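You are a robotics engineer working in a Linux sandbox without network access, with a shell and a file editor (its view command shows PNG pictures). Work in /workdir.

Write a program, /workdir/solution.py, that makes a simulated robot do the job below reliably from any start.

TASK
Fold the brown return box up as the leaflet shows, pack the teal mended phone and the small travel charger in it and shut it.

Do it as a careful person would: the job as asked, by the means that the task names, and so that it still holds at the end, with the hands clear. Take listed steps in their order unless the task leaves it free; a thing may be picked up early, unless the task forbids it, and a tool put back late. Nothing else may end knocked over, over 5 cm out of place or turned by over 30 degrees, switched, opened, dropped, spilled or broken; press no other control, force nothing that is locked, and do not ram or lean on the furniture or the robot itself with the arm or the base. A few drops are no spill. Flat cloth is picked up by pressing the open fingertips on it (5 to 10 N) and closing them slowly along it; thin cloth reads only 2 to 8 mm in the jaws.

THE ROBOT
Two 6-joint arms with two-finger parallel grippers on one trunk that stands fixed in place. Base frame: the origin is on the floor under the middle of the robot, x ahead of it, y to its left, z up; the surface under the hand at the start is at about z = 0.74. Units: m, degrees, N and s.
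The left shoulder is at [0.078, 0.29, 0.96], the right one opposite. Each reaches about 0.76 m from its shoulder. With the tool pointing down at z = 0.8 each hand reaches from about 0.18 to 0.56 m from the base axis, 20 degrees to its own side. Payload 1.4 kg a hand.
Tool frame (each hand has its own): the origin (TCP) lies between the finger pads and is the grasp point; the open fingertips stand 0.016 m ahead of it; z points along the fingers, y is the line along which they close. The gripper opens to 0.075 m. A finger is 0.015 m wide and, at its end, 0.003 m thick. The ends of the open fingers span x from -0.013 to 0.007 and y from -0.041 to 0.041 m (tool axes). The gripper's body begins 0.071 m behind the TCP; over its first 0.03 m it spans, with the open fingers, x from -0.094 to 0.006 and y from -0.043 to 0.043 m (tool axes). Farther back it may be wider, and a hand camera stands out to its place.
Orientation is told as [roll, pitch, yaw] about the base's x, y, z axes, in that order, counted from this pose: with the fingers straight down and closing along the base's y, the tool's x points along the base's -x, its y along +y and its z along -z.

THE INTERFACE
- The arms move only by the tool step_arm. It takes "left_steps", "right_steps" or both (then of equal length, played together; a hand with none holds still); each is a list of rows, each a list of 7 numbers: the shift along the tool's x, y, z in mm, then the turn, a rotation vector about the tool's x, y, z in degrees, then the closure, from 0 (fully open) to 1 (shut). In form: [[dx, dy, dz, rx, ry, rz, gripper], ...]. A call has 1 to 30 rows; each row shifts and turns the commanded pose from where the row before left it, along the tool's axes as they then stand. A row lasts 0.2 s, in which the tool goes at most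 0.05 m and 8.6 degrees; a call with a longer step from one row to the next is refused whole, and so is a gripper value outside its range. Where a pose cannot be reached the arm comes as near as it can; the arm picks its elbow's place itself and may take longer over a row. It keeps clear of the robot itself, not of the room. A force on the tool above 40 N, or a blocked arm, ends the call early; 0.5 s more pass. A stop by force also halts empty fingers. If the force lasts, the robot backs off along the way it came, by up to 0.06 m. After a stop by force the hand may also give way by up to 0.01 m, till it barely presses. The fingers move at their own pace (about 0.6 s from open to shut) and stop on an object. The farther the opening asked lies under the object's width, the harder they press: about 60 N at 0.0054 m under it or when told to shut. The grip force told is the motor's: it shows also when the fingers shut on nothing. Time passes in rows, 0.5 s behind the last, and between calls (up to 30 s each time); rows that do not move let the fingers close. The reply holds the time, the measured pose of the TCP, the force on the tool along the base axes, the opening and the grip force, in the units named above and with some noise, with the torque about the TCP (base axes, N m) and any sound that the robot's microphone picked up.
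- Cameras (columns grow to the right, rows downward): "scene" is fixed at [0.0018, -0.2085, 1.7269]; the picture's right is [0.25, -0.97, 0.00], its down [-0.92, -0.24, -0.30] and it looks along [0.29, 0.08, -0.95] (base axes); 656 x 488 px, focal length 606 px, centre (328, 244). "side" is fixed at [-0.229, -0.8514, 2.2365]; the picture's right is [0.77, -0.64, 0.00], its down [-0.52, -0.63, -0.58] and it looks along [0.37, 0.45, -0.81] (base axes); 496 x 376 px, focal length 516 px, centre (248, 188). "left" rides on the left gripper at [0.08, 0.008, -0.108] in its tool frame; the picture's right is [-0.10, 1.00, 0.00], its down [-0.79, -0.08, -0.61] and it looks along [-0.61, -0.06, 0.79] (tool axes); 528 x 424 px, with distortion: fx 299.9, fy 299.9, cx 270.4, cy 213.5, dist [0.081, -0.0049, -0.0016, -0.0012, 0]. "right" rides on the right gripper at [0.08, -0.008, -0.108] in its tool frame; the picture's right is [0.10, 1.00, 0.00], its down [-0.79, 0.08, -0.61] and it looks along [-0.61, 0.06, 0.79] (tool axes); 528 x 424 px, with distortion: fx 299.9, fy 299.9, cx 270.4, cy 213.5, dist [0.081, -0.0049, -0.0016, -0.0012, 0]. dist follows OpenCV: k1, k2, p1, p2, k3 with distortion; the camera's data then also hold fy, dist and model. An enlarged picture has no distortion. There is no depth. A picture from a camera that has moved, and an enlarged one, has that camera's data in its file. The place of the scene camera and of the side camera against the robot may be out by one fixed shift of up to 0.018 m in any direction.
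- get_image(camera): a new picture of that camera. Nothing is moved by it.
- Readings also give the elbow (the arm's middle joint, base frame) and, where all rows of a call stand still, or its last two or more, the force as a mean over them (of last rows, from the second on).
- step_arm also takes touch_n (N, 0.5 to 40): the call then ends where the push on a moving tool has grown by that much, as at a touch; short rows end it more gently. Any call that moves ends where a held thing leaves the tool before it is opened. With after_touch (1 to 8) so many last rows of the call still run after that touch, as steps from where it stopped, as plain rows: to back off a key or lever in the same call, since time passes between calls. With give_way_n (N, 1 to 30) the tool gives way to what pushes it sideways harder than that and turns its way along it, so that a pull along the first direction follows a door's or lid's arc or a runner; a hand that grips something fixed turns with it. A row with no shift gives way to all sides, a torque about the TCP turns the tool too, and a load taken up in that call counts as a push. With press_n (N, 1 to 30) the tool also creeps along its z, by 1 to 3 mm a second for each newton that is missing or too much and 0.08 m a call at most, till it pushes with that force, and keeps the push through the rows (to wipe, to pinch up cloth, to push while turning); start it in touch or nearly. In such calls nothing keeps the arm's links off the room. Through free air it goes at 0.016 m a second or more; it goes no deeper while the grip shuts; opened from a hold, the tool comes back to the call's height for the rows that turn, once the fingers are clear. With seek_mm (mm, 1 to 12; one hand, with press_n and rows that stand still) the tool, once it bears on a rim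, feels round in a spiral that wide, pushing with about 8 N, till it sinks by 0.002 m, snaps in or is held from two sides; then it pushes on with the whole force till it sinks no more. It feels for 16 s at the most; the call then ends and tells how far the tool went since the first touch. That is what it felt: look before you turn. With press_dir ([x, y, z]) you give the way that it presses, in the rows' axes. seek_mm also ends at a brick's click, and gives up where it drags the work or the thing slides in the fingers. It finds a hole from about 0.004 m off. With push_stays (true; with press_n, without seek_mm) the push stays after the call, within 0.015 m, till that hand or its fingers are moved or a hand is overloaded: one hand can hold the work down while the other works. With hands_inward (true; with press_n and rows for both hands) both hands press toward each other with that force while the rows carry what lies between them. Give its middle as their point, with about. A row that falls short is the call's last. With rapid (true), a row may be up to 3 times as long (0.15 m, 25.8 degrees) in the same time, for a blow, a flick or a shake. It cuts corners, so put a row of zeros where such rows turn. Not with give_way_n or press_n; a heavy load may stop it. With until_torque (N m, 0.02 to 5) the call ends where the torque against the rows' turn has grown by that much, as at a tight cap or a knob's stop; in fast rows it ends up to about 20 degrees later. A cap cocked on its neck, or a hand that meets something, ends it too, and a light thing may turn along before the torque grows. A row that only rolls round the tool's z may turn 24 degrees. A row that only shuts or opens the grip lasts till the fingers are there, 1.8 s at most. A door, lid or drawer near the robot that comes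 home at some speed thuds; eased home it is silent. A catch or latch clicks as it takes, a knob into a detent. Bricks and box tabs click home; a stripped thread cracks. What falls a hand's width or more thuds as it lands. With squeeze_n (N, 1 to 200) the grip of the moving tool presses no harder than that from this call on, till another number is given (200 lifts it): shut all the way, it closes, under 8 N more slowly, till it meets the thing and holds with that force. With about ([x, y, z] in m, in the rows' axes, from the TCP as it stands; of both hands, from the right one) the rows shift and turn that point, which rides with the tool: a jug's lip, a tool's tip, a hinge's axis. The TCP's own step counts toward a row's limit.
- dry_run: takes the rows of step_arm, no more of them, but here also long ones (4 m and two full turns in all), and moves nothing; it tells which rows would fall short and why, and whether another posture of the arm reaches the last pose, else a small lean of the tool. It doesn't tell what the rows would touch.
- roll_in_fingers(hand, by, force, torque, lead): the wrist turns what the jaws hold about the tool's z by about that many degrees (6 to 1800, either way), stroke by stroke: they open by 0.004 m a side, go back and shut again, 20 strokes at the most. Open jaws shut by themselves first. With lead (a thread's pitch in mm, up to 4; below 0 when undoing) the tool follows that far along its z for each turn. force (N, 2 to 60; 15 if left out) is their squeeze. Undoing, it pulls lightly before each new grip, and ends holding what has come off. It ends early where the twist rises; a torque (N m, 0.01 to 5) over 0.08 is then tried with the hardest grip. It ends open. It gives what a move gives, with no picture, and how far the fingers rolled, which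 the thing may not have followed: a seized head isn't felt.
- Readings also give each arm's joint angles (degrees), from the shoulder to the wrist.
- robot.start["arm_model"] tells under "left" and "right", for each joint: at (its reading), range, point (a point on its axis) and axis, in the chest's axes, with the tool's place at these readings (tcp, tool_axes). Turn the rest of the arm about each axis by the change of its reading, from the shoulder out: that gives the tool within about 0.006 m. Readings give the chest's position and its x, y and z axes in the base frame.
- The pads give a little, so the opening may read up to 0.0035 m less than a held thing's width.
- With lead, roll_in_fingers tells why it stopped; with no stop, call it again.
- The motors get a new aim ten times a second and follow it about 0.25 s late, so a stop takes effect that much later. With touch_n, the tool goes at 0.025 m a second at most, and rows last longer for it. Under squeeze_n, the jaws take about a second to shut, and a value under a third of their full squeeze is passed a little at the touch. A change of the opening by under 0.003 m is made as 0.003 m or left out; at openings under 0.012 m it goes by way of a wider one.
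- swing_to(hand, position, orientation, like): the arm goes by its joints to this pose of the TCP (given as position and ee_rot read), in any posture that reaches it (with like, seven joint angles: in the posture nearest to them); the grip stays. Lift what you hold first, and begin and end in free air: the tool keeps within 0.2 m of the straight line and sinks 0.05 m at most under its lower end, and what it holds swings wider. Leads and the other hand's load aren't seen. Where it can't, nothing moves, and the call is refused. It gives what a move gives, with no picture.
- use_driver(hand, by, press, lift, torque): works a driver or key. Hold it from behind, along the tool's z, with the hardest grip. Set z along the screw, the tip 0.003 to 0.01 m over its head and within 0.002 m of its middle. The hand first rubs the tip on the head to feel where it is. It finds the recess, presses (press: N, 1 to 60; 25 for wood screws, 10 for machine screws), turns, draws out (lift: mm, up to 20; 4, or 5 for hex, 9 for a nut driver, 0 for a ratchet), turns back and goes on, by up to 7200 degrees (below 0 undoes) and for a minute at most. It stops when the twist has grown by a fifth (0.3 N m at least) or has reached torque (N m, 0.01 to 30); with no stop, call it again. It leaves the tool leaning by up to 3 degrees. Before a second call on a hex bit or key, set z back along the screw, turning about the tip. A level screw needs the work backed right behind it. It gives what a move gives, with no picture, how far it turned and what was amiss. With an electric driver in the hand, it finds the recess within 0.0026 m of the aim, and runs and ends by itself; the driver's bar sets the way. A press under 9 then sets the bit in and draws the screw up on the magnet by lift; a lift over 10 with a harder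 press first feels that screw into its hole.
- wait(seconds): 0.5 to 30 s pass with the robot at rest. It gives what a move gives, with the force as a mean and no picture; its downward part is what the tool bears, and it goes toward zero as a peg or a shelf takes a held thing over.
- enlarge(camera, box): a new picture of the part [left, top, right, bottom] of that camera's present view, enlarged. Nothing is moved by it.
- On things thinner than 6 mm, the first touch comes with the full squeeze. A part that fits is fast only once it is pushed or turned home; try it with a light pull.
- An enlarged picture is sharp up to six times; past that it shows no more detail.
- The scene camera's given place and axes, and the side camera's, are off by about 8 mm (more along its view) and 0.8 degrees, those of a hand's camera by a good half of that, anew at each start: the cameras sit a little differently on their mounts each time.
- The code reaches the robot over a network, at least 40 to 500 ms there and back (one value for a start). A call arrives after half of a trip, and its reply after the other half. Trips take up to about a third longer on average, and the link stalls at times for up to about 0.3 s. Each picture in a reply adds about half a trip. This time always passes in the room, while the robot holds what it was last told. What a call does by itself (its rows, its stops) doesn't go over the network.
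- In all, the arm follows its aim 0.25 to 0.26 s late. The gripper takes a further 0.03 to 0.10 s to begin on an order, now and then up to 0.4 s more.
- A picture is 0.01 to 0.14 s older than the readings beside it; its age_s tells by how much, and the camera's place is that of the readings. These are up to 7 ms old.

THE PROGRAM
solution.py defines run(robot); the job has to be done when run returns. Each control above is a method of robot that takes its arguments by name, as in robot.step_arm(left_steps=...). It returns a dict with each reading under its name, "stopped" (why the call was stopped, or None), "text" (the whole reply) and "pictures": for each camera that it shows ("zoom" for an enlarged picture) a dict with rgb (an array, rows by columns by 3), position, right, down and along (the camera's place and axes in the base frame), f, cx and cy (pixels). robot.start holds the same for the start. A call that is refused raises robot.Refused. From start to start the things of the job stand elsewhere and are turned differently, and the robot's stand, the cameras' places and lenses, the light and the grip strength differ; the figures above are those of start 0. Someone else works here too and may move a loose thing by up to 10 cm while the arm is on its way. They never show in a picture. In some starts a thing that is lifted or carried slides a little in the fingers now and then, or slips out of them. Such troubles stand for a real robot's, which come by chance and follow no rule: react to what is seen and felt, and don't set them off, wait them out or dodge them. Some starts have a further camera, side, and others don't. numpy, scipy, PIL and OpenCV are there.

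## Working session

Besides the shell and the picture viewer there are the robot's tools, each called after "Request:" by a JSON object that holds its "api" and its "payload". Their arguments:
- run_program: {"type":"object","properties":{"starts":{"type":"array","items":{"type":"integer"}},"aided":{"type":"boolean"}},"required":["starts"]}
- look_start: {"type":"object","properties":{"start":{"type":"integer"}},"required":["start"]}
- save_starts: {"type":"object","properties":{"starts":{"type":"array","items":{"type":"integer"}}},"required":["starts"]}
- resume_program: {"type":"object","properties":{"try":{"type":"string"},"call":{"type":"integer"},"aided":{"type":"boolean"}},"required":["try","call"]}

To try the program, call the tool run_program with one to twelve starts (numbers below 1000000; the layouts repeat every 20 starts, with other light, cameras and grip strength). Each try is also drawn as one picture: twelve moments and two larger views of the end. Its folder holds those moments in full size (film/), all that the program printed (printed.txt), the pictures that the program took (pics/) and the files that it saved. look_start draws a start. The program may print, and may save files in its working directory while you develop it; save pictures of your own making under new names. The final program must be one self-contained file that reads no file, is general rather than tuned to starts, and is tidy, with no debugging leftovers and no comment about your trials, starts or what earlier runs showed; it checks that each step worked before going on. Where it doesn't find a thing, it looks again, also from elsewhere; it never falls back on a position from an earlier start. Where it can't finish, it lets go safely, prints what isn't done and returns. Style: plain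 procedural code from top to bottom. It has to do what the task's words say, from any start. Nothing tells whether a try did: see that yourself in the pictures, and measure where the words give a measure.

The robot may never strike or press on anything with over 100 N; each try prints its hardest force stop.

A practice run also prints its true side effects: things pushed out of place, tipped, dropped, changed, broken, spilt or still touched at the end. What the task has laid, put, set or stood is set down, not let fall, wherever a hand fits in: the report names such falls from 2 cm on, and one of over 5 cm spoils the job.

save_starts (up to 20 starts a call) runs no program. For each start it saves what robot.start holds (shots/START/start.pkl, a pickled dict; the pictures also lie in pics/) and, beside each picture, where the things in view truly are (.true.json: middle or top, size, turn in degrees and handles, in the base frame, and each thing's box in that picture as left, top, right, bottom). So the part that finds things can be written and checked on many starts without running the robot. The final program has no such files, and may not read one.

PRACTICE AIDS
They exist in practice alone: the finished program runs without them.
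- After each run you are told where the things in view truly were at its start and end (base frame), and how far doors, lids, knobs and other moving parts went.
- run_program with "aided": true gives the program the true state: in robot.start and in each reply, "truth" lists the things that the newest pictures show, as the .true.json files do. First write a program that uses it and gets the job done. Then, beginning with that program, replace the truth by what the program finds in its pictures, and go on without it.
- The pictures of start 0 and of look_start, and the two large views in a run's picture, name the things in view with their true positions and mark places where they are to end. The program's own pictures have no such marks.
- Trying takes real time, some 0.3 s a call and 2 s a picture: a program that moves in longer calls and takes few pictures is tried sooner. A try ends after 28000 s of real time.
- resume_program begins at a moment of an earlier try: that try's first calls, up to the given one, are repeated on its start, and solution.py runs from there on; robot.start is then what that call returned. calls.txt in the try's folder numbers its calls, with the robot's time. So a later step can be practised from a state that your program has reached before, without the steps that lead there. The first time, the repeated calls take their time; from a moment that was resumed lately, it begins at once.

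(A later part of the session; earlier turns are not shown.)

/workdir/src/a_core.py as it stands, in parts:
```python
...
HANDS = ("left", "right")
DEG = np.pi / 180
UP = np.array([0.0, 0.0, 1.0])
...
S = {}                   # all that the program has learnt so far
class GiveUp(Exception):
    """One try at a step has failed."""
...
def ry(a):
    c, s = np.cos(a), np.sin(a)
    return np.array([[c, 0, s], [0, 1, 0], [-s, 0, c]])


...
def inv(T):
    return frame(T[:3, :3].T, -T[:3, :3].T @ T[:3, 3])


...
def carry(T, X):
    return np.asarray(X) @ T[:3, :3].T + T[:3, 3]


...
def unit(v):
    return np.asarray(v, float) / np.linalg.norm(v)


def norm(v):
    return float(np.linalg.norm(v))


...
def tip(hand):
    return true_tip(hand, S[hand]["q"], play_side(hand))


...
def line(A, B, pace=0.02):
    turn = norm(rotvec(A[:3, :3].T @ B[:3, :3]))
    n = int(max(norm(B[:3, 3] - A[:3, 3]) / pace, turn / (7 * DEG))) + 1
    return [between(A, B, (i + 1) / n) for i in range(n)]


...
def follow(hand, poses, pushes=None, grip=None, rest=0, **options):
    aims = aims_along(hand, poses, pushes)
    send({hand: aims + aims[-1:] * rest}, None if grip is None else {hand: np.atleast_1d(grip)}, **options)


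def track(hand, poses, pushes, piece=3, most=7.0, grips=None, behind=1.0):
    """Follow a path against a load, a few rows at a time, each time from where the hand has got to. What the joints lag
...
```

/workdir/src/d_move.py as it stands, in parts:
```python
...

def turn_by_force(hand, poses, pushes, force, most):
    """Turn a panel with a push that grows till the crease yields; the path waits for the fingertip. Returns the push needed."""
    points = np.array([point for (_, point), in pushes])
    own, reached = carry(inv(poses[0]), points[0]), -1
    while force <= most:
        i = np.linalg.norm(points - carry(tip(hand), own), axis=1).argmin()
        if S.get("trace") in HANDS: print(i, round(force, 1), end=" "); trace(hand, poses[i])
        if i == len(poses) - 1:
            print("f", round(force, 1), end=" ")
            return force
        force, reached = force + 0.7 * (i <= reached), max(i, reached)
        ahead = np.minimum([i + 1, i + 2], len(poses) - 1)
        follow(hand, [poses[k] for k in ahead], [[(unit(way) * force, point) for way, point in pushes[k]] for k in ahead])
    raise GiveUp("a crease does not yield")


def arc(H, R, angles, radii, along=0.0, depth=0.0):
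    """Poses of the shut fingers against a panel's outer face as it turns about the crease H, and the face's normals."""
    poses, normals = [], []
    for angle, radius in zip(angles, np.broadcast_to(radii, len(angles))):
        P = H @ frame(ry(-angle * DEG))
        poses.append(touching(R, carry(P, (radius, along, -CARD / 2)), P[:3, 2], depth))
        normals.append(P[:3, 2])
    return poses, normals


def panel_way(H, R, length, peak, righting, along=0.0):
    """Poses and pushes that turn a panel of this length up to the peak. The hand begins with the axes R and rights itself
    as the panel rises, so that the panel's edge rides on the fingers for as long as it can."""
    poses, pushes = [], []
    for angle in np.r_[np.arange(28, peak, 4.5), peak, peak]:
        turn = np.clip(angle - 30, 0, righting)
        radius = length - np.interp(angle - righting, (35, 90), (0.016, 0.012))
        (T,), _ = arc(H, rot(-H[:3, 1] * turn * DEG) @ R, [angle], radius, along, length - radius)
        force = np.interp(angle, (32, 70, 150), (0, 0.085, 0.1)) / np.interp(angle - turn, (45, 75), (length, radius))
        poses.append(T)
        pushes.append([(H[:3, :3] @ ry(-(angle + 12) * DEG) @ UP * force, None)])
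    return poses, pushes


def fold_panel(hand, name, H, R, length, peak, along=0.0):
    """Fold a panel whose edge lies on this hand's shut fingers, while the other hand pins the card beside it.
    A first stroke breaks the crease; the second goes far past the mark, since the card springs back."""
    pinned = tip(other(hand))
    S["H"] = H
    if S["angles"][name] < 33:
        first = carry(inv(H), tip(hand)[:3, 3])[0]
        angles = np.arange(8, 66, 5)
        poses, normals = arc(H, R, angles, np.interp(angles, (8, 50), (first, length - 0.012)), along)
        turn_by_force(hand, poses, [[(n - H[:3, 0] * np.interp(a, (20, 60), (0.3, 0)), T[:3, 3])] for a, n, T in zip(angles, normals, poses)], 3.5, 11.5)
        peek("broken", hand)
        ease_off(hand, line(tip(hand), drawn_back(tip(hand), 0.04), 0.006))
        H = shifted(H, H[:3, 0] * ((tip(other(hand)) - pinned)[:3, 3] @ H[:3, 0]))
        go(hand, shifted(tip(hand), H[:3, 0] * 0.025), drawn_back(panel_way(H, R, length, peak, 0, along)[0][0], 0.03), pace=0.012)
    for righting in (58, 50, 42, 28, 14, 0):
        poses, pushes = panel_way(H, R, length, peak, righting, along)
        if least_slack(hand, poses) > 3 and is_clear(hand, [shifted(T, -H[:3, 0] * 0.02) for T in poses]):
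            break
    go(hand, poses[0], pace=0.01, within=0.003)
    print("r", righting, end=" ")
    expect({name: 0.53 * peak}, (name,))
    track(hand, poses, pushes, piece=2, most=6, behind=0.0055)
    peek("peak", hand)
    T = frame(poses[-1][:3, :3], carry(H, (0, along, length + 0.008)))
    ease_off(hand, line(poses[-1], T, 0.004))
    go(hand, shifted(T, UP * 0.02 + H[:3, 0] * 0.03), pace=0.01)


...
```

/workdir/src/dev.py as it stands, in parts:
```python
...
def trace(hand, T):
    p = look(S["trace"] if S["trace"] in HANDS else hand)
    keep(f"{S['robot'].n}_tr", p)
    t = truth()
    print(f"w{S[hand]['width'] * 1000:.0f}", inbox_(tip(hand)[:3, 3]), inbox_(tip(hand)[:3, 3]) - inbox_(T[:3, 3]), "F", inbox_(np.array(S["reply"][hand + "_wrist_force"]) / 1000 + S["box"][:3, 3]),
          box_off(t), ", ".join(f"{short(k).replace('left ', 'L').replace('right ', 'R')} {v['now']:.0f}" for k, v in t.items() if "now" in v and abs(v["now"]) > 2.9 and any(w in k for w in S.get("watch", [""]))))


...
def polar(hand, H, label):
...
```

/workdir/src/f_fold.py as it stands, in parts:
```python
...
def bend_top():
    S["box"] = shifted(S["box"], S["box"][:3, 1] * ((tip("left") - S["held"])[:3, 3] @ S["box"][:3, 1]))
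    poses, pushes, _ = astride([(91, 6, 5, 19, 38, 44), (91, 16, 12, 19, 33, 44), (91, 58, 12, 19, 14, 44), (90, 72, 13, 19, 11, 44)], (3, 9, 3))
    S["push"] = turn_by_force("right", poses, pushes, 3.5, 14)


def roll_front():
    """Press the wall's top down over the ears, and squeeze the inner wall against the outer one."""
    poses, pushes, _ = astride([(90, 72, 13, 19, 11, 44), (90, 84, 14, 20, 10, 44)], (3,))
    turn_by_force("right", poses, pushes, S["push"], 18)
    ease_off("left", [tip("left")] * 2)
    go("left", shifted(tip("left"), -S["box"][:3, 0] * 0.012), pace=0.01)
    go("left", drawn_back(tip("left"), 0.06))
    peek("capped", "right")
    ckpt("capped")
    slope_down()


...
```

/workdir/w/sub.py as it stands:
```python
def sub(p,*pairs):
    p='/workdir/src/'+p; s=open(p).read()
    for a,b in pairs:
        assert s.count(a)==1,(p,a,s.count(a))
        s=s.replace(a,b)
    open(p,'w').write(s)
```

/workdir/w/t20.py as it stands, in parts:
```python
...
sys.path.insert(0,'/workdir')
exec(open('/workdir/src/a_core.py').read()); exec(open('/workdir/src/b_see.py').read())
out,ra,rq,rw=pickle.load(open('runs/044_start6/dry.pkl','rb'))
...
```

```bash
cd /workdir; sed -n '/^def aims_along/,/^def ease_off/p' src_139/a_core.py; cat runs/147_start31/printed.txt; cat runs/141_start31/printed.txt; ls runs | tail -30
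```

```text
def aims_along(hand, poses, pushes=None):
    """Joint aims that lead the soft, rubbing joints through these poses; pushes lists (force, point) pairs for each."""
    arm = S[hand]
    side = np.clip((arm["aim"] - arm["q"] - arm["load"]) / friction(hand, arm["q"]), -1, 1)
    last, aims = arm["q"], []
    for i, T in enumerate(poses):
        q = joints_in_range(hand, T)
        arm["load"] = sum((give(hand, q, *p) for p in (pushes[i] if pushes else ())), np.zeros(6))
        side = np.clip(side + (q - last) / (0.12 * DEG), -1, 1)
        lead = (friction(hand, q) + BACKLASH) * side
        while norm((forward(hand, q + lead + arm["load"]) - forward(hand, q))[:3, 3]) > FARTHEST_AIM:
            arm["load"] = 0.97 * arm["load"]
        aims.append(q + lead + arm["load"])
        last = q
    arm["goal"] = poses[-1]
    return aims


def line(A, B, pace=0.02):
    turn = norm(rotvec(A[:3, :3].T @ B[:3, :3]))
    n = int(max(norm(B[:3, 3] - A[:3, 3]) / pace, turn / (7 * DEG))) + 1
    return [between(A, B, (i + 1) / n) for i in range(n)]


def route(hand, stations, pace=0.02):
    poses, last = [], tip(hand)
    for T in stations:
        poses += line(last, T, pace)
        last = T
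    return poses


def follow(hand, poses, pushes=None, grip=None, rest=0, **options):
    aims = aims_along(hand, poses, pushes)
    send({hand: aims + aims[-1:] * rest}, None if grip is None else {hand: np.atleast_1d(grip)}, **options)


def track(hand, poses, pushes, piece=3, most=7.0, grips=None, behind=1.0):
    """Follow a path against a load: after every few rows, what the joints lag behind is added to their aims.
    Where the fingertips are farther behind than is allowed, the path waits for them."""
    arm = S[hand]
    aims, extra = aims_along(hand, poses, pushes), np.zeros(6)
    limit = np.abs([give(hand, arm["q"], most * e) for e in np.eye(3)]).max(0) + 0.5 * DEG
    for i in range(0, len(poses), piece):
        part = aims[i:i + piece]
        T = poses[i + len(part) - 1]
        for gain in (0.7, 1, 1, 1, 1):
            send({hand: [a + extra for a in part]}, None if grips is None else {hand: grips[i:i + piece][-len(part):]})
            extra = np.clip(extra + gain * (joints_in_range(hand, T) + BACKLASH * play_side(hand) - arm["q"]), -limit, limit)
            if S.get("trace") == "polar" and "H" in S: polar(hand, S["H"], str(np.int32(np.round((tip(hand) - T)[:3, 3] @ S["H"][:3, :3] * 1000))))
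            elif S.get("trace") in HANDS: trace(hand, T)
            if norm((T - tip(hand))[:3, 3]) < behind:
                break
            part = part[-1:]
    arm["load"] = arm["load"] + extra


def ease_off(hand, poses):
f 5.6 r 28 [ 1 -1 -4] true 30 r24 n-12 root -1,-0
[ 1 -1 -2] true 38 r25 n-10 root -2,-0
[ 0 -1  2] true 48 r26 n-7 root -1,-0
[2 0 1] true 54 r28 n-8 root -2,-0
[5 0 0] true 60 r27 n-8 root -2,0
[ 4 -1 -2] true 69 r25 n-5 root -1,0
[ 2 -1 -3] true 78 r23 n-3 root -1,0
[ 5 -3 -6] true 79 r20 n-3 root -2,0
[ 4 -3 -7] true 80 r19 n-2 root -2,0
[ 4 -3 -8] true 80 r19 n-2 root -2,0
[ 4 -2 -7] true 80 r19 n-3 root -2,0
[ 3 -3 -7] true 80 r19 n-3 root -2,0
[1 1 3] true 98 r29 n-3 root -2,0
[-27   2  24] true 52 r18 n57 root -2,0
[-16   7  13] true 52 r16 n41 root -2,0
[-2  1 -1] true 52 r14 n22 root -2,0
[-1  0 -1] true 52 r11 n24 root -2,0
[ 5 -1 -4] true 52 r7 n19 root -2,0
[ 0 -3 -3] true 52 r6 n23 root -2,0
[ 2 -2 -2] true 52 r3 n23 root -2,0
[ 3 -2 -3] true 52 r2 n22 root -2,0
peak r[62 -2 15] w0 F[-3 -3  1] box-3+1-0t0 | Rside 52 
156 first 368,238,-92 Rside 53(52)
cal 0.75 2.3 [(7, 3), (7, 5)] edge 0.304 -3 0.323
54 lay th 380,217,-101
69 lay th 368,236,-92 TILT 1
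f 6.3 r 28 124 first 370,237,-92 Rside 51(50)
141 lay th 364,245,-96
r 28 184 first 364,244,-96
r 28 229 first 363,244,-96 ERR [-2.  -0.7  0.1]
248 move t 399,257,22
266 move t 413,266,85 ERR [-2.   0.1  0.4]
283 move t 417,265,87 ERR [-2.5  0.5  0.1]
f 5.6 r 14 339 second 418,270,88 ERR [-2.2  0.6  0.2] Lside 74(75)
357 move t 371,173,-2
[e robot's body] 469 ears 372,174,-2 LfrE 80(82) LbkE 92(93) RfrE 78 RbkE 93(92)
f 3.5 f 3.5 SHORT ['left row 2 (row 2: the arm would meet the other arm; short by 0.022 m and 0.0 degrees)']
Could not front this time: a hand could not get to its place
SHORT ['left row 1 (row 1: the arm would meet the other arm; short by 0.02 m and 2.0 degrees)']
SHORT ['left row 1 (row 1: the arm would meet the other arm; short by 0.027 m and 2.0 degrees)']
SHORT ['right row 1 (row 1: the arm would meet the other arm; short by 0.007 m and 1.0 degrees)']
571 front 386,168,-2 inner 8 Rside 44 RbkE 72(73)
NOT DONE: could not front
122_start5
122_start8
123_start5
124_start8
125_start5
126_start8
127_start5
128_start8
129_start5
130_start5
131_start8
132_start8
133_start8
134_start8
135_start8
136_start8
137_start8
138_start8
139_start8
140_start8
141_start23
141_start27
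141_start31
141_start36
142_start36
143_start23
144_start23
145_start31
146_start31
147_start31
```

```bash
cd /workdir; cat src/b_see.py src/c_fit.py
```

```text
# ---------------------------------------------------------------- the blank (mm; u to its right, v toward the lid)

HALF_OUTLINE = [
    (27.5, -145.3), (30.5, -148.3), (60.5, -148.3), (63, -145.3), (75.8, -145.3), (78.7, -107.7), (79, -102),
    (83.3, -102), (83.3, -68), (82, -62), (82.5, -59), (84.8, -59), (84.8, -109.3), (109.3, -109.3), (119, -89.5),
    (119, -59), (121, -59), (121, 59), (119, 59), (119, 85), (109, 105), (85, 105), (85, 59), (82, 59), (82, 102),
    (78.3, 102), (78.3, 107.3), (83.5, 108.2), (88.3, 111.3), (96.3, 119.5), (102.5, 129), (108.4, 141),
    (108.4, 195.5), (78.3, 208), (78.3, 215), (72.3, 215.5), (60.5, 245.3)]
OUTLINE = np.array(HALF_OUTLINE + [(-u, v) for u, v in HALF_OUTLINE[::-1]]) / 1000


def edge_samples(polygon, step, shortest):
    """Points along a polygon's longer edges, with the outward normals."""
    turn = np.sign(cv2.contourArea(polygon.astype(np.float32), True))
    points, normals = [], []
    for a, b in zip(polygon, np.roll(polygon, -1, 0)):
        length = norm(b - a)
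        if length >= shortest:
            n = max(1, int((length - 0.003) / step))
            for t in (np.arange(n) + 0.5) / n:
                points.append(a + (b - a) * (0.0015 + t * (length - 0.003)) / length)
                normals.append(turn * np.array([b[1] - a[1], a[0] - b[0]]) / length)
    return np.array(points), np.array(normals)


def lying(x, y, yaw):
    return frame(rz(yaw), (x, y, BOARD_Z + CARD / 2))


# ---------------------------------------------------------------- cameras

def camera_frame(picture):
    u, _, v = np.linalg.svd(np.stack([picture["right"], picture["down"], picture["along"]], 1))
    return frame(u @ v, picture["position"])


def pixels(picture, X):
    """Where points given in the camera's own axes fall in the picture."""
    depth = np.maximum(X[..., 2], 1e-3)
    x, y = X[..., 0] / depth, X[..., 1] / depth
    if picture.get("dist") is not None:
        k1, k2, p1, p2, k3 = picture["dist"]
        r2 = np.minimum(x * x + y * y, 4)
        k = 1 + r2 * (k1 + r2 * (k2 + r2 * k3))
        x, y = x * k + 2 * p1 * x * y + p2 * (r2 + 2 * x * x), y * k + p1 * (r2 + 2 * y * y) + 2 * p2 * x * y
    return np.stack([picture["cx"] + picture["f"] * x, picture["cy"] + picture.get("fy", picture["f"]) * y], -1)


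def project(picture, X):
    return pixels(picture, carry(inv(picture["pose"]), X))


def hand_camera(hand, q, side, fix=None):
    fix = S[hand]["fix"] if fix is None else fix
    return true_tip(hand, q, side, fix) @ S[hand]["mount"] @ nudge(fix[12:18])


def look(camera):
    picture = dict(S["robot"].get_image(camera=camera)["pictures"][camera])
    if camera in HANDS:
        picture.update(hand=camera, q=S[camera]["q"], side=play_side(camera), width=S[camera]["width"])
        picture["pose"] = hand_camera(camera, picture["q"], picture["side"])
    else:
        picture["pose"] = camera_frame(picture) @ nudge(S.get("scene_fix", np.zeros(6)))
    picture["hidden"] = robot_mask(picture)
    return picture


def look_closely(points):
    """An enlarged part of the scene camera's view that holds these points."""
    view = S["scene"]
    spots = project(view, points)
    middle, half = (spots.max(0) + spots.min(0)) / 2, (spots.max(0) - spots.min(0)) / 2 + 8
    size = np.array(view["rgb"].shape[1::-1])
    half = size * np.clip((half / size).max(), 1 / 12, 0.5)
    middle = np.clip(middle, half, size - half)
    box = [int(v) for v in (*(middle - half), *(middle + half))]
    picture = dict(S["robot"].enlarge(camera="scene", box=box)["pictures"]["zoom"])
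    picture["pose"] = camera_frame(picture) @ nudge(S.get("scene_fix", np.zeros(6)))
    picture["hidden"] = robot_mask(picture)
    return picture


def corners(xs, ys, zs):
    return np.array([(x, y, z) for x in xs for y in ys for z in zs]) / 1000


BODY = [corners((-80, 75), (-130, 130), (1480,)), corners((-90, 170), (-450, 450), (860,))]     # the robot's head and shelf


def hand_shapes(width):
    """Convex pieces of a gripper, in the axes of its fingertips."""
    shapes = []
    for s in (-1, 1):
        half = width * 500
        cuts = [corners((back, 7), (s * half, s * (half + thick)), (-depth,))
                for depth, back, thick in ((0, -6, 2.5), (29, -32, 8), (52, -55, 18), (77, -98, 28), (90, -98, 28))]
        shapes += [np.vstack(pair) for pair in zip(cuts, cuts[1:])]
    return shapes + [corners((-98, 10), (-48 - width * 100, 48 + width * 100), (-82, -112))]


def arm_shapes(hand):
    """Convex pieces of a whole arm as it stands, in the base frame."""
    T = tip(hand)
    shapes = [carry(T, s) for s in hand_shapes(S[hand]["width"])]
    shapes += [carry(T, corners((-80, -8), (-36, 36), (-110, -165))), carry(T, corners((-20, 80), (-2, 18), (-117, -133))),
               carry(T, corners((72, 112), (-20, 24), (-106, -146)))]
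    joints = links(hand, S[hand]["q"])[:4]
    ball = np.vstack([corners((-577, 577), (-577, 577), (-577, 577)), np.eye(3), -np.eye(3)])
    for a, b, radius in zip(joints, joints[1:], (0.06, 0.055, 0.065)):
        shapes.append(np.vstack([a + ball * radius, b + ball * radius]))
    return shapes


def robot_mask(picture):
    """The part of a picture that the robot may cover."""
    mask = np.zeros(picture["rgb"].shape[:2], np.uint8)
    for hand in HANDS:
        shapes = arm_shapes(hand)
        for shape in shapes[:9] if picture.get("hand") == hand else shapes:
            X = carry(inv(picture["pose"]), shape)
            if (X[:, 2] > 0.01).sum() > 2:
                spots = np.clip(pixels(picture, X[X[:, 2] > 0.01]), -5000, 5000)
                cv2.fillConvexPoly(mask, cv2.convexHull(spots.astype(np.int32)), 1)
    grow = 9 if S.get("calibrated") else 31
    return cv2.dilate(mask, np.ones((grow, grow), np.uint8)) > 0


def sample(image, spots):
    spots = spots.astype(np.float32)
    return cv2.remap(image, spots[..., 0], spots[..., 1], cv2.INTER_LINEAR, borderValue=(np.nan,) * 3)


def brownness(picture):
    rgb = cv2.GaussianBlur(picture["rgb"].astype(np.float32), (0, 0), 0.7)
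    return rgb[..., 0] - rgb[..., 2]


def steepest_fall(image, spots, normals, reach):
    """How far along each normal the image falls most steeply, and by how much."""
    steps = np.arange(-reach - 1, reach + 1.01, 0.5)
    profile = sample(image, spots[:, None] + steps[None, :, None] * normals[:, None])
    fall = profile[:, :-4] - profile[:, 4:]
    seen = np.isfinite(fall[:, fall.shape[1] // 2])
    fall = np.nan_to_num(fall)
    i, k = np.arange(len(fall)), np.clip(fall.argmax(1), 1, fall.shape[1] - 2)
    a, b, c = fall[i, k - 1], fall[i, k], fall[i, k + 1]
    return steps[2:-2][k] + 0.5 * np.clip(0.5 * (a - c) / np.minimum(a - 2 * b + c, -1e-6), -1, 1), b * seen


def from_above(picture, image, xs, ys, z):
    """The image as a map of the plane at height z: rows along x, columns along y."""
    x, y = np.meshgrid(xs, ys, indexing="ij")
    X = carry(inv(picture["pose"]), np.stack([x, y, np.full_like(x, z)], -1))
    spots = pixels(picture, X)
    spots[X[..., 2] < 0.02] = -9
    return sample(image, spots)


def warmth(picture):
    rgb = cv2.GaussianBlur(picture["rgb"].astype(np.float32), (0, 0), 0.8)
    return (rgb[..., 0] - rgb[..., 2]) / (rgb[..., 0] + rgb[..., 2] + 10)


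def search_blank(picture):
    """The best match of the blank's outline on the table, and how clearly it stands out."""
    cell, half = 0.005, 56
    xs, ys = np.arange(-0.1, 1.0, cell), np.arange(-0.5, 0.75, cell)
    image = warmth(picture)
    image[picture["hidden"]] = np.nan
    view = from_above(picture, image, xs, ys, BOARD_Z + CARD)
    known = np.isfinite(view).astype(np.float32)
    view = np.nan_to_num(view)
    best = (-1, None)
    for yaw in np.arange(0, 360, 5) * DEG:
        inside = np.zeros((2 * half + 1,) * 2, np.uint8)
        cv2.fillPoly(inside, [np.int32(((OUTLINE @ rz(yaw)[:2, :2].T)[:, ::-1] / cell + half) * 16)], 1, shift=4)
        around = cv2.dilate(inside, np.ones((9, 9), np.uint8)) - inside
        rim = inside - cv2.erode(inside, np.ones((9, 9), np.uint8))
        means = []
        for part in (rim, around):
            part = (part / part.sum()).astype(np.float32)
            share = cv2.matchTemplate(known, part, cv2.TM_CCORR)
            means.append(cv2.matchTemplate(view, part, cv2.TM_CCORR) / np.maximum(share, 0.01))
        score = (means[0] - means[1]) * np.sqrt(np.clip(share, 0, 1)) * (share > 0.4)
        i, j = np.unravel_index(score.argmax(), score.shape)
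        if score[i, j] > best[0]:
            best = (score[i, j], lying(xs[i + half], ys[j + half], yaw))
    return best


def aim_roughly(picture, image, pose, points, normals):
    """Turn the camera so that the blank's outline best parts the card from what lies around it."""
    turns = Rotation.from_rotvec(corners(range(-10, 11), range(-10, 11), range(-6, 7, 2)) * 1000 * DEG).as_matrix()
    inner, outer = (carry(pose, np.c_[points, 0 * points[:, 0]] + s * normals) @ turns.transpose(0, 2, 1) for s in (-0.004, 0.004))
    fall = sample(image, pixels(picture, inner)) - sample(image, pixels(picture, outer))
    return frame(turns[(np.nansum(fall, 1) / (np.isfinite(fall).sum(1) + 40)).argmax()]) @ pose


def fit_blank(picture, guess, reaches=(30, 20, 10, 5, 3, 3)):
    """The flat blank's pose in the camera's axes, by its outline, with the weight that it deserves."""
    points, normals = edge_samples(OUTLINE, 0.003, 0.008)
    keep = (np.abs(np.abs(points[:, 0]) - 0.0835) > 0.0035) | (np.abs(points[:, 1]) > 0.11)
    points, normals = points[keep], np.c_[normals[keep], np.zeros(keep.sum())]
    image = brownness(picture)
    image[picture["hidden"]] = np.nan
    pose = inv(picture["pose"]) @ guess
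    if "hand" in picture:
        pose, reaches = aim_roughly(picture, image, pose, points, normals), (16, 12, 8, 5, 3, 3)
    first = pose
    for reach in reaches:
        facing = ((inv(pose)[:2, 3] - points) * normals[:, :2]).sum(1) > 0
        X = np.c_[points, np.where(facing, -CARD / 2, CARD / 2)]
        spots = pixels(picture, carry(pose, X))
        along = pixels(picture, carry(pose, X + np.cross(UP, normals) * 0.001)) - spots
        across = along[:, ::-1] * (1, -1) / np.maximum(np.linalg.norm(along, axis=1), 1e-9)[:, None]
        across *= np.sign((across * (pixels(picture, carry(pose, X + normals * 0.001)) - spots)).sum(1))[:, None]
        offset, fall = steepest_fall(image, spots, across, reach)
        good = (fall > 8) & (carry(pose, X)[:, 2] > 0.02)
        if good.sum() < 40:
            return None
        X, across, found = X[good], across[good], (spots + offset[:, None] * across)[good]
        for _ in range(4):
            misses = [((pixels(picture, carry(pose @ nudge(x), X)) - found) * across).sum(1)
                      for x in np.vstack([np.zeros(6), np.eye(6) * 1e-5])]
            miss, J = misses[0], (np.array(misses[1:]) - misses[0]).T / 1e-5
            weight = 1 / (1 + (miss / max(0.5, reach / 6)) ** 2) ** (2 if reach < 8 else 1)
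            H = J.T @ (J * weight[:, None])
            prior = np.diag([1e3, 1e3, 1e3, 1e3, 1e3, 1e2]) * reach ** 2
            moved = inv(first) @ pose
            pull = prior @ np.r_[moved[:3, 3], rotvec(moved[:3, :3])]
            pose = pose @ nudge(-np.linalg.solve(H + prior, J.T @ (weight * miss) + pull))
    close = np.abs(miss) < 1
    if close.sum() < 50 or close.mean() < 0.7:
        return None
    return pose, np.linalg.inv(H + np.eye(6))


def find_edge(picture, image, T, along, across, slopes, least):
    """The line along T's x at which the board gives way to the bright table on its +y side: a frame on it, or None."""
    view = from_above({**picture, "pose": inv(T) @ picture["pose"]}, image, along, across, 0)
    dark = np.maximum(np.roll(view, 12, 1), np.roll(view, 30, 1)) < 0.25
    rise = np.clip(np.nan_to_num(np.roll(view, -3, 1) - np.roll(view, 3, 1)), 0, 0.4) * (dark & (np.roll(view, -8, 1) > 0.2))
    rows = np.arange(len(along))
    lines = np.vstack([np.arange(30, len(across) - 10)[:, None] + np.int32(np.round(slope * along * 1000)) for slope in slopes])
    lines = np.clip(lines, 8, len(across) - 9)
    scores = rise[rows, lines].sum(1)
    if scores.max() < least:
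        return None
    columns = lines[scores.argmax()]
    near = rise[rows[:, None], columns[:, None] + np.arange(-7, 8)] ** 2
    good = near.max(1) > 0.4 * np.percentile(near.max(1)[near.max(1) > 0], 70)
    found = (across[columns] + near @ np.arange(-7, 8) / np.maximum(near.sum(1), 1e-9) / 1000)[good]
    dx, dy, x, y = cv2.fitLine(np.float32(np.c_[along[good], found] * 1000), cv2.DIST_WELSCH, 1.0, 0.01, 0.001).ravel()
    slope = np.clip(dy / dx, min(slopes), max(slopes))
    return T @ frame(rz(np.arctan(slope)), (0, (y - x * slope) / 1000, 0))


def find_board(picture):
    """A frame on the board's left edge at about x = 0.4, whose y points off the board, and the x at which the board begins.
    A near edge that the robot hides is too near to matter."""
    image = np.log(cv2.GaussianBlur(picture["rgb"].astype(np.float32).sum(2), (0, 0), 0.7) + 10)
    blank = np.zeros(image.shape, np.uint8)
    cv2.fillPoly(blank, [np.int32(project(picture, carry(S["box"], np.c_[OUTLINE, 0 * OUTLINE[:, 0]])))], 1)
    image[picture["hidden"] | (cv2.dilate(blank, np.ones((11, 11), np.uint8)) > 0)] = np.nan
    image -= np.nanpercentile(from_above(picture, image, np.arange(0.38, 0.52, 0.004), np.arange(-0.25, 0.12, 0.004), BOARD_Z), 35)
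    slopes, first = np.arange(-0.16, 0.16, 0.004), -0.15
    start = frame(p=(0.4, 0, BOARD_Z))
    near = find_edge(picture, image, start @ frame(rz(90 * DEG)), np.arange(-0.33, 0.15, 0.004), np.arange(-0.08, 0.26, 0.001), slopes, 14)
    if near is not None:
        start = start @ frame(rz(yaw_of(near) - 90 * DEG))
        slopes, first = np.arange(-2, 3) * 0.004, (inv(start) @ near)[0, 3]
    edge = find_edge(picture, image, start, np.arange(first, first + 0.55, 0.004), np.arange(0.07, 0.46, 0.001), slopes, 3)
    if edge is None:
        return None, None
    return edge @ frame(p=(0.4 - edge[0, 3], 0, 0)), edge[0, 3] + first


def find_apexes(picture):
    """The corners of the two open fingertips, where they show against something bright."""
    image = cv2.GaussianBlur(picture["rgb"][..., 0].astype(np.float32), (0, 0), 0.7)
    found = []
    for s in (-1, 1):
        T = inv(S[picture["hand"]]["mount"])
        guess = pixels(picture, carry(T, np.array([APEX * (1, s, 1), APEX * (1, s, 1) + (0, s * 0.0044, -0.024)])))
        x, y = guess[0].astype(int)
        patch = image[y - 50:y + 60, x - 45:x + 45]
        low, high = np.percentile(patch, [4, 60])
        dark = (patch < (low + high) / 2).astype(np.uint8)
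        count, labels = cv2.connectedComponents(cv2.morphologyEx(dark, cv2.MORPH_OPEN, np.ones((4, 4), np.uint8)))
        finger = labels == np.bincount(labels[-1], minlength=count + 1)[1:].argmax() + 1
        rows, columns = np.nonzero(finger)
        if high < 2 * low or not len(rows) or not 10 < rows.min() < 90 or finger[rows.min() + 6].sum() > 22:
            return None
        top = np.array([columns[rows <= rows.min() + 1].mean() + x - 45, rows.min() + y - 50.0])
        down = unit(guess[1] - guess[0])
        out = s * np.array([down[1], -down[0]])
        edge = top + np.arange(7, 26)[:, None] * down
        offset, fall = steepest_fall(-image, edge, np.tile(out, (len(edge), 1)), 6)
        slope, side = np.polyfit(np.arange(7, 26), offset, 1)
        end, fall_end = steepest_fall(-image, top + (side - np.arange(2, 4.1))[:, None] * out, np.tile(-down, (3, 1)), 4)
        if min(fall.min(), fall_end.min()) < 0.2 * (high - low) or abs(slope) > 0.15:
            return None
        found.append(top + side * out - end.mean() * down)
    return np.array(found)


# ---------------------------------------------------------------- calibration

APEX = np.array([0.005, 0.0406, -0.0003])      # outer corner of an open fingertip on the camera's side
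# Per arm: joint zeros, shift and tilt of its foot, shift and turn of its camera on the mount.
FIX_GUESS = np.r_[np.zeros(10), -1.0 * DEG, np.zeros(7)]
FIX_SPREAD = np.r_[np.array([1, 1, 1, 3, 3, 3]) * DEG, [0.005] * 3, np.array([0.2, 0.3, 0.05]) * DEG,
                   [0.006] * 3, [0.4 * DEG] * 3]
SCENE_SPREAD = np.r_[[0.012] * 3, [0.8 * DEG] * 3]
VIEW_NOISE = np.diag(np.r_[[0.0005] * 3, [0.1 * DEG] * 3] ** 2)


def use_view(picture, reaches=(30, 20, 10, 5, 3, 3)):
    """Add a picture of the flat blank to what the calibration goes by."""
    fit = fit_blank(picture, S["box"], reaches)
    if fit is None:
        return False
    hand = picture.get("hand")
    view = dict(seen=fit[0], weight=np.linalg.cholesky(np.linalg.inv(fit[1] + VIEW_NOISE)).T, spell=len(S["spells"]) - 1)
    if hand:
        S[hand]["views"].append(dict(view, q=picture["q"], side=picture["side"]))
        apexes = find_apexes(picture) if picture["width"] > 0.074 else None
        if apexes is not None:
            S[hand]["apexes"].append(apexes)
            S[hand]["lens"] = {k: picture[k] for k in ("f", "fy", "cx", "cy", "dist") if k in picture}
    else:
        S["scene_views"].append(dict(view, pose=camera_frame(picture)))
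    return True


def calibrate():
    """Find the errors of both arms and of the cameras, and the blank's places, that explain all views best."""
    def unpack(x):
        fixes = {hand: FIX_GUESS + FIX_SPREAD * x[18 * i:18 * i + 18] for i, hand in enumerate(HANDS)}
        return fixes, SCENE_SPREAD * x[36:42], [lying(*p) for p in x[42:].reshape(-1, 3) * 0.01]

    def misfit(view, camera, box):
        D = inv(view["seen"]) @ inv(camera) @ box
        return view["weight"] @ np.r_[D[:3, 3], cv2.Rodrigues(D[:3, :3])[0].ravel()]

    def misfits(x):
        fixes, scene, boxes = unpack(x)
        out = [misfit(v, v["pose"] @ nudge(scene), boxes[v["spell"]]) for v in S["scene_views"]]
        for hand in HANDS:
            out += [misfit(v, hand_camera(hand, v["q"], v["side"], fixes[hand]), boxes[v["spell"]]) for v in S[hand]["views"]]
            if S[hand]["apexes"]:
                X = carry(inv(S[hand]["mount"] @ nudge(fixes[hand][12:])), [APEX * (1, -1, 1), APEX])
                out.append((pixels(S[hand]["lens"], X) - np.median(S[hand]["apexes"], 0)).ravel() / 0.4)
        return np.concatenate(out + [x[:42]])

    start = np.r_[S["errors"], np.ravel([(*T[:2, 3], yaw_of(T)) for T in S["spells"]]) * 100]
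    result = least_squares(misfits, start, loss="soft_l1", f_scale=2.0, xtol=1e-5, ftol=1e-4, max_nfev=25)
    fixes, S["scene_fix"], S["spells"] = unpack(result.x)
    S["errors"], S["box"] = result.x[:42], S["spells"][-1]
    S["scene"]["pose"] = camera_frame(S["scene"]) @ nudge(S["scene_fix"])
    for hand in HANDS:
        S[hand]["fix"] = fixes[hand]
    return result.fun


def viewpoint(hand, target, R, distance):
    """The fingertips' pose from which the hand camera has the target just ahead of the fingers."""
    return frame(R, target - R @ (S[hand]["mount"][:3, 3] + distance * unit([-0.38, 0, 0.92])))


def park(hand):
    return frame(tool(-UP, [-1, 0, 0]), (0.22, 0.46 if hand == "left" else -0.46, 0.96))


# ---------------------------------------------------------------- seeing the box as it is folded

def mirrored(half):
    return half + [(-u, v) for u, v in half[::-1]]


PANELS = {"base": mirrored([(81.5, -61.6), (81.5, 61.6)]), "front": mirrored([(83.3, -100.7), (83.3, -61.6)]),
          "top": mirrored([(79, -107.7), (79, -100.7)]), "inner": mirrored([(60.5, -148.3), (75.8, -145.3), (78.7, -107.7)]),
          "back": mirrored([(82, 61.6), (82, 100.5)]), "lid": mirrored([(78.3, 100.5), (78.3, 213.6)]),
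          "flap": mirrored([(72.3, 213.6), (60.5, 245.3)])}
for side, s in SIDES.items():
    for part, shape in {"side": [(81.5, -59), (121, -59), (121, 59), (81.5, 59)],
                        "front ear": [(84.8, -109.3), (109.3, -109.3), (119, -89.5), (119, -58.1), (84.8, -58.1)],
                        "back ear": [(85, 58.1), (119, 58.1), (119, 85), (109, 105), (85, 105)],
                        "wing": [(77, 107), (88.3, 111.3), (99, 123), (108.4, 141), (108.4, 195.5), (77, 208.5)]}.items():
        PANELS[f"{side} {part}"] = [(s * u, v) for u, v in shape[::s]]
CORNERS = np.array([shape + shape[-1:] * (6 - len(shape)) for shape in PANELS.values()]) / 1000
SLABS = np.concatenate([np.pad(CORNERS, ((0, 0), (0, 0), (0, 1)), constant_values=z) for z in (-CARD / 2, CARD / 2)], 1)
OUTWARD = (np.roll(CORNERS, -1, 1) - CORNERS)[..., ::-1] * (1, -1)
HINGES = {name: (flat_crease(name), inv(flat_crease(name))) for name in CREASES}


def ribbon_samples():
    """Points on the cut edges that show the card's flutes, with their normals and their panels' numbers."""
    samples = [(i, point, normal) for i, name in enumerate(PANELS) if " " in name
               for point, normal in zip(*edge_samples(np.array(PANELS[name]) / 1000, 0.003, 0.015)) if normal[0] * np.sign(point[0]) > 0.8]
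    owners, points, normals = map(np.array, zip(*samples))
    return owners, np.c_[points, 0 * owners], np.c_[normals, 0 * owners]


RIBBON_PANELS, RIBBON_POINTS, RIBBON_NORMALS = ribbon_samples()


def panel_moves(state):
    moves = {"base": lying(state["x"] / 1000, state["y"] / 1000, state["yaw"] * DEG)}
    for name, (parent, _, _) in CREASES.items():
        moves[name] = moves[parent] @ HINGES[name][0] @ frame(ry(-state[name] * DEG)) @ HINGES[name][1]
    return np.array([moves[name] for name in PANELS])


def slab_corners(moves):
    return SLABS @ moves[:, :3, :3].transpose(0, 2, 1) + moves[:, None, :3, 3]


def silhouette(picture, moves):
    mask = np.zeros(picture["rgb"].shape[:2], np.uint8)
    for spots in np.int32(np.clip(project(picture, slab_corners(moves)), -4000, 4000) * 16):
        cv2.fillConvexPoly(mask, cv2.convexHull(spots), 1, shift=4)
    return mask


def ribbons(picture, moves):
    """Where the cut edges fall in the picture, and how squarely each shows; 0 where a panel hides it."""
    R, eye = moves[:, :3, :3], picture["pose"][:3, 3]
    X = np.einsum("nij,nj->ni", R[RIBBON_PANELS], RIBBON_POINTS) + moves[RIBBON_PANELS, :3, 3]
    facing = np.einsum("nij,nj->ni", R[RIBBON_PANELS], RIBBON_NORMALS) @ unit(eye - X[0])
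    start, end = (X - moves[:, None, :3, 3]) @ R, (eye - moves[:, None, :3, 3]) @ R
    share = start[..., 2:] / (start[..., 2:] - end[..., 2:])
    hits = (start + share * (end - start))[..., :2]
    inside = (hits @ OUTWARD.transpose(0, 2, 1) <= (CORNERS * OUTWARD).sum(2)[:, None]).all(2)
    covered = (inside & (share[..., 0] > 1e-4) & (share[..., 0] < 1)).any(0)
    return project(picture, X), np.clip(1.6 * facing - 0.4, 0, 1) * ~covered


def read_card(picture):
    """Add to a picture its grain (mm per pixel), and how much each pixel looks like card and like a cut edge."""
    grain = 1000 * norm(picture["pose"][:3, 3] - S["box"][:3, 3]) / picture["f"]
    warm = warmth(picture)
    grey = np.percentile(warm[~picture["hidden"]], 25)
    brown = np.percentile(warm[~picture["hidden"]], 97)
    card = np.clip((warm - (grey + 0.6 * (brown - grey))) / (0.15 * (brown - grey)), -1, 1)
    body = np.zeros(card.shape, np.uint8)
    for shape in BODY if "hand" not in picture else ():
        cv2.fillConvexPoly(body, cv2.convexHull(np.int32(np.clip(project(picture, shape), -9000, 9000))), 1)
    card = np.where((body > 0) & (card < 0), 0.3 * card, card) * ~picture["hidden"]
    light = cv2.GaussianBlur(np.log(picture["rgb"][..., 0].astype(np.float32) + 8), (0, 0), 0.55 / grain)
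    slope_x, slope_y = (cv2.Sobel(light, -1, *order, scale=1 / (8 * grain)) for order in ((1, 0), (0, 1)))
    a, b, c = (cv2.GaussianBlur(part, (0, 0), 1.3 / grain) for part in (slope_x ** 2, slope_x * slope_y, slope_y ** 2))
    flutes = np.sqrt(np.maximum((a + c) / 2 - np.hypot((a - c) / 2, b), 0))
    flutes *= cv2.dilate(np.uint8(card > 0), np.ones((int(6 / grain) | 1,) * 2, np.uint8))
    flutes = np.minimum(flutes / max(np.percentile(flutes[flutes > 0], 98.5), 0.04), 1.3)
    picture.update(grain=grain, card=np.float32(card), flutes=np.float32(flutes), unsure=picture["hidden"] | (body > 0))
    return picture


def agreement(pictures, state):
    """How well the box in this state explains the pictures, in square millimetres."""
    moves, total = panel_moves(state), 0.0
    for picture in pictures:
        mask = silhouette(picture, moves)
        spots, facing = ribbons(picture, moves)
        total += cv2.mean(picture["card"], mask)[0] * cv2.countNonZero(mask) * picture["grain"] ** 2
        total += 24 * facing @ np.nan_to_num(sample(picture["flutes"], spots[None])[0] - 0.25)
    return total


def shift_roughly(picture, state, turns):
    """The best place for the box's silhouette anywhere in the picture, turned by one of these angles."""
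    step = max(1, round(3 / picture["grain"]))
    card = cv2.blur(picture["card"], (step, step))[::step, ::step]
    size = [2 * n for n in card.shape]
    spectrum, best = np.fft.rfft2(card, size), (-np.inf,)
    for turn in turns:
        mask = silhouette(picture, panel_moves({**state, "yaw": state["yaw"] + turn}))[::step, ::step]
        scores = np.fft.irfft2(spectrum * np.fft.rfft2(mask, size).conj(), size)
        best = max(best, (scores.max(), turn, np.unravel_index(scores.argmax(), size)))
    shift = step * ((np.array(best[2]) + card.shape) % size - card.shape)[::-1]
    middle = np.array([state["x"], state["y"], 1000 * BOARD_Z + 15]) / 1000
    slopes = project(picture, middle + np.eye(3)[:2] / 1000) - project(picture, middle)
    dx, dy = np.linalg.solve(slopes.T, shift)
    return {**state, "x": state["x"] + dx, "y": state["y"] + dy, "yaw": state["yaw"] + best[1]}


def fit_state(pictures, state, groups):
    """Search each group of creases through all their angles, and polish the pose and all angles in smaller and smaller steps."""
    expected = dict(state)
    searched = {name for group in groups for name in group}
    free = [name for name in CREASES if name in searched or state[name] > 15 and name not in S["caught"]]

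    def merit(state):
        return agreement(pictures, state) - sum(min(abs(state[name] - expected[name]), 20) * (1.5 if name in searched else 3) for name in free)

    def polish(state, steps):
        best = merit(state)
        for step in steps:
            for name in ["x", "y", "yaw"] + free:
                for sense in (1, -1):
                    while True:
                        trial = {**state, name: state[name] + sense * step * {"x": 1, "y": 1, "yaw": 0.5}.get(name, 2)}
                        score = merit(trial)
                        if score <= best or name in CREASES and not 0 <= trial[name] < 125:
                            break
                        state, best = trial, score
        return state

    state = polish(state, (2, 1))
    for group in groups:
        grid = itertools.product(range(0, 116, 3 * len(group) + len(group) // 3 * 5), repeat=len(group))
        state = max([state] + [{**state, **dict(zip(group, angles))} for angles in grid], key=merit)
    return polish(state, (2, 1, 1, 0.5, 0.5, 0.25))


def outline_match(picture, state):
    """The share of the box's outline that has card just inside and none just outside, and the share that is in view."""
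    mask = silhouette(picture, panel_moves(state))
    inside, outside = (cv2.distanceTransform(m, cv2.DIST_L2, 3) * picture["grain"] for m in (mask, 1 - mask))
    rim, ring = (inside > 3) & (inside < 5.5), (outside > 3) & (outside < 5.5)
    seen = ~picture["unsure"]
    wrong = (rim & seen & (picture["card"] < 0)).sum() + (ring & seen & (picture["card"] > 0)).sum()
    return 1 - 2 * wrong / (((rim | ring) & seen).sum() + 1), ((rim | ring) & seen).sum() / ((rim | ring).sum() + 1)


def box_state():
    return {**S["angles"], "x": S["box"][0, 3] * 1000, "y": S["box"][1, 3] * 1000, "yaw": yaw_of(S["box"]) / DEG}
```

```bash
cd /workdir; cp -r src src_147; cat w/sub.py; cat > w/e1.py <<'EOF'
import sys, re; sys.path.insert(0, "w")
from sub import sub
old = open("src_139/a_core.py").read(); new = open("src/a_core.py").read()
cut = lambda s, a, b: s[s.index(a):s.index(b)]
new = new.replace(cut(new, "def aims_along", "def line("), cut(old, "def aims_along", "def line("))
new = new.replace(cut(new, "def track(", "def ease_off"), cut(old, "def track(", "def ease_off"))
open("src/a_core.py", "w").write(new)
s = open("src/d_move.py").read()
s = s.replace(cut(s, "def turn_by_force", "def arc("), '''def turn_by_force(hand, poses, pushes, more, most):
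    """Turn a panel with pushes that grow till the crease yields; the path waits for the fingertip.
    Each push is a force and its point; returns by how much they had to be raised."""
    points = np.array([point for (_, point), in pushes])
    own, reached = carry(inv(poses[0]), points[0]), -1
    while more <= most:
        i = np.linalg.norm(points - carry(tip(hand), own), axis=1).argmin()
        if S.get("trace") in HANDS: print(i, round(more, 1), end=" "); trace(hand, poses[i])
        if S.get("trace") == "polar": polar(hand, S["H"], f"{i} {more:.1f} " + str(np.int32(np.round((tip(hand) - poses[i])[:3, 3] @ S["H"][:3, :3] * 1000))))
        if i == len(poses) - 1:
            print("f", round(more, 1), end=" ")
            return more
        more, reached = more + 0.7 * (i <= reached), max(i, reached)
        ahead = np.minimum([i + 1, i + 2], len(poses) - 1)
        follow(hand, [poses[k] for k in ahead], [[(force + unit(force) * more, point) for force, point in pushes[k]] for k in ahead])
    raise GiveUp("a crease does not yield")


''')
open("src/d_move.py", "w").write(s)
sub("src/d_move.py",
    ("for angle in np.r_[np.arange(28, peak, 4.5), peak, peak]:", "for angle in np.linspace(28, peak, int((peak - 28) / 5)):"),
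    ("force = np.interp(angle, (32, 70, 150), (0, 0.085, 0.1)) / np.interp(angle - turn, (45, 75), (length, radius))",
     "force = np.interp(angle, (32, 70, 150), (0.01, 0.085, 0.1)) / np.interp(angle - turn, (45, 60), (length, radius))"),
    ("ry(-(angle + 12) * DEG) @ UP * force, None)])", "ry(-(angle + 5) * DEG) @ UP * force, T[:3, 3])])"),
    ("[[(n - H[:3, 0] * np.interp(a, (20, 60), (0.3, 0)), T[:3, 3])] for a, n, T in zip(angles, normals, poses)], 3.5, 11.5)",
     "[[(3.5 * unit(n - H[:3, 0] * np.interp(a, (20, 60), (0.3, 0))), T[:3, 3])] for a, n, T in zip(angles, normals, poses)], 0, 8)"),
    ("    track(hand, poses, pushes, piece=2, most=6, behind=0.0055)\n", "    turn_by_force(hand, poses, pushes, 0, 7)\n"))
sub("src/f_fold.py",
    ('S["push"] = turn_by_force("right", poses, pushes, 3.5, 14)', 'S["push"] = 2.4 + turn_by_force("right", poses, pushes, 1.1, 11.6)'),
    ('turn_by_force("right", poses, pushes, S["push"], 18)', 'turn_by_force("right", poses, pushes, S["push"] - 2.4, 15.6)'))
EOF
python3 w/e1.py; ./mk.sh; grep -n "turn_by_force" src/*.py
```

```text
def sub(p,*pairs):
    p='/workdir/src/'+p; s=open(p).read()
    for a,b in pairs:
        assert s.count(a)==1,(p,a,s.count(a))
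        s=s.replace(a,b)
    open(p,'w').write(s)
src/d_move.py:92:def turn_by_force(hand, poses, pushes, more, most):
src/d_move.py:143:        turn_by_force(hand, poses, [[(n - H[:3, 0] * np.interp(a, (20, 60), (0.3, 0)), T[:3, 3])] for a, n, T in zip(angles, normals, poses)], 3.5, 11.5)
src/f_fold.py:272:    S["push"] = turn_by_force("right", poses, pushes, 3.5, 14)
src/f_fold.py:278:    turn_by_force("right", poses, pushes, S["push"], 18)Traceback (most recent call last):
  File "/workdir/w/e1.py", line 29, in <module>
    sub("src/d_move.py",
    ~~~^^^^^^^^^^^^^^^^^
        ("for angle in np.r_[np.arange(28, peak, 4.5), peak, peak]:", "for angle in np.linspace(28, peak, int((peak - 28) / 5)):"),
        ^^^^^^^^^^^^^^^^^^^^^^^^^^^^^^^^^^^^^^^^^^^^^^^^^^^^^^^^^^^^^^^^^^^^^^^^^^^^^^^^^^^^^^^^^^^^^^^^^^^^^^^^^^^^^^^^^^^^^^^^^^^
    ...<4 lines>...
         "[[(3.5 * unit(n - H[:3, 0] * np.interp(a, (20, 60), (0.3, 0))), T[:3, 3])] for a, n, T in zip(angles, normals, poses)], 0, 8)"),
         ^^^^^^^^^^^^^^^^^^^^^^^^^^^^^^^^^^^^^^^^^^^^^^^^^^^^^^^^^^^^^^^^^^^^^^^^^^^^^^^^^^^^^^^^^^^^^^^^^^^^^^^^^^^^^^^^^^^^^^^^^^^^^^^^^
        ("    track(hand, poses, pushes, piece=2, most=6, behind=0.0055)\n", "    turn_by_force(hand, poses, pushes, 0, 7)\n"))
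        ^^^^^^^^^^^^^^^^^^^^^^^^^^^^^^^^^^^^^^^^^^^^^^^^^^^^^^^^^^^^^^^^^^^^^^^^^^^^^^^^^^^^^^^^^^^^^^^^^^^^^^^^^^^^^^^^^^^^^^^
  File "/workdir/w/sub.py", line 2, in sub
    p='/workdir/src/'+p; s=open(p).read()
                           ~~~~^^^
FileNotFoundError: [Errno 2] No such file or directory: '/workdir/src/src/d_move.py'
```

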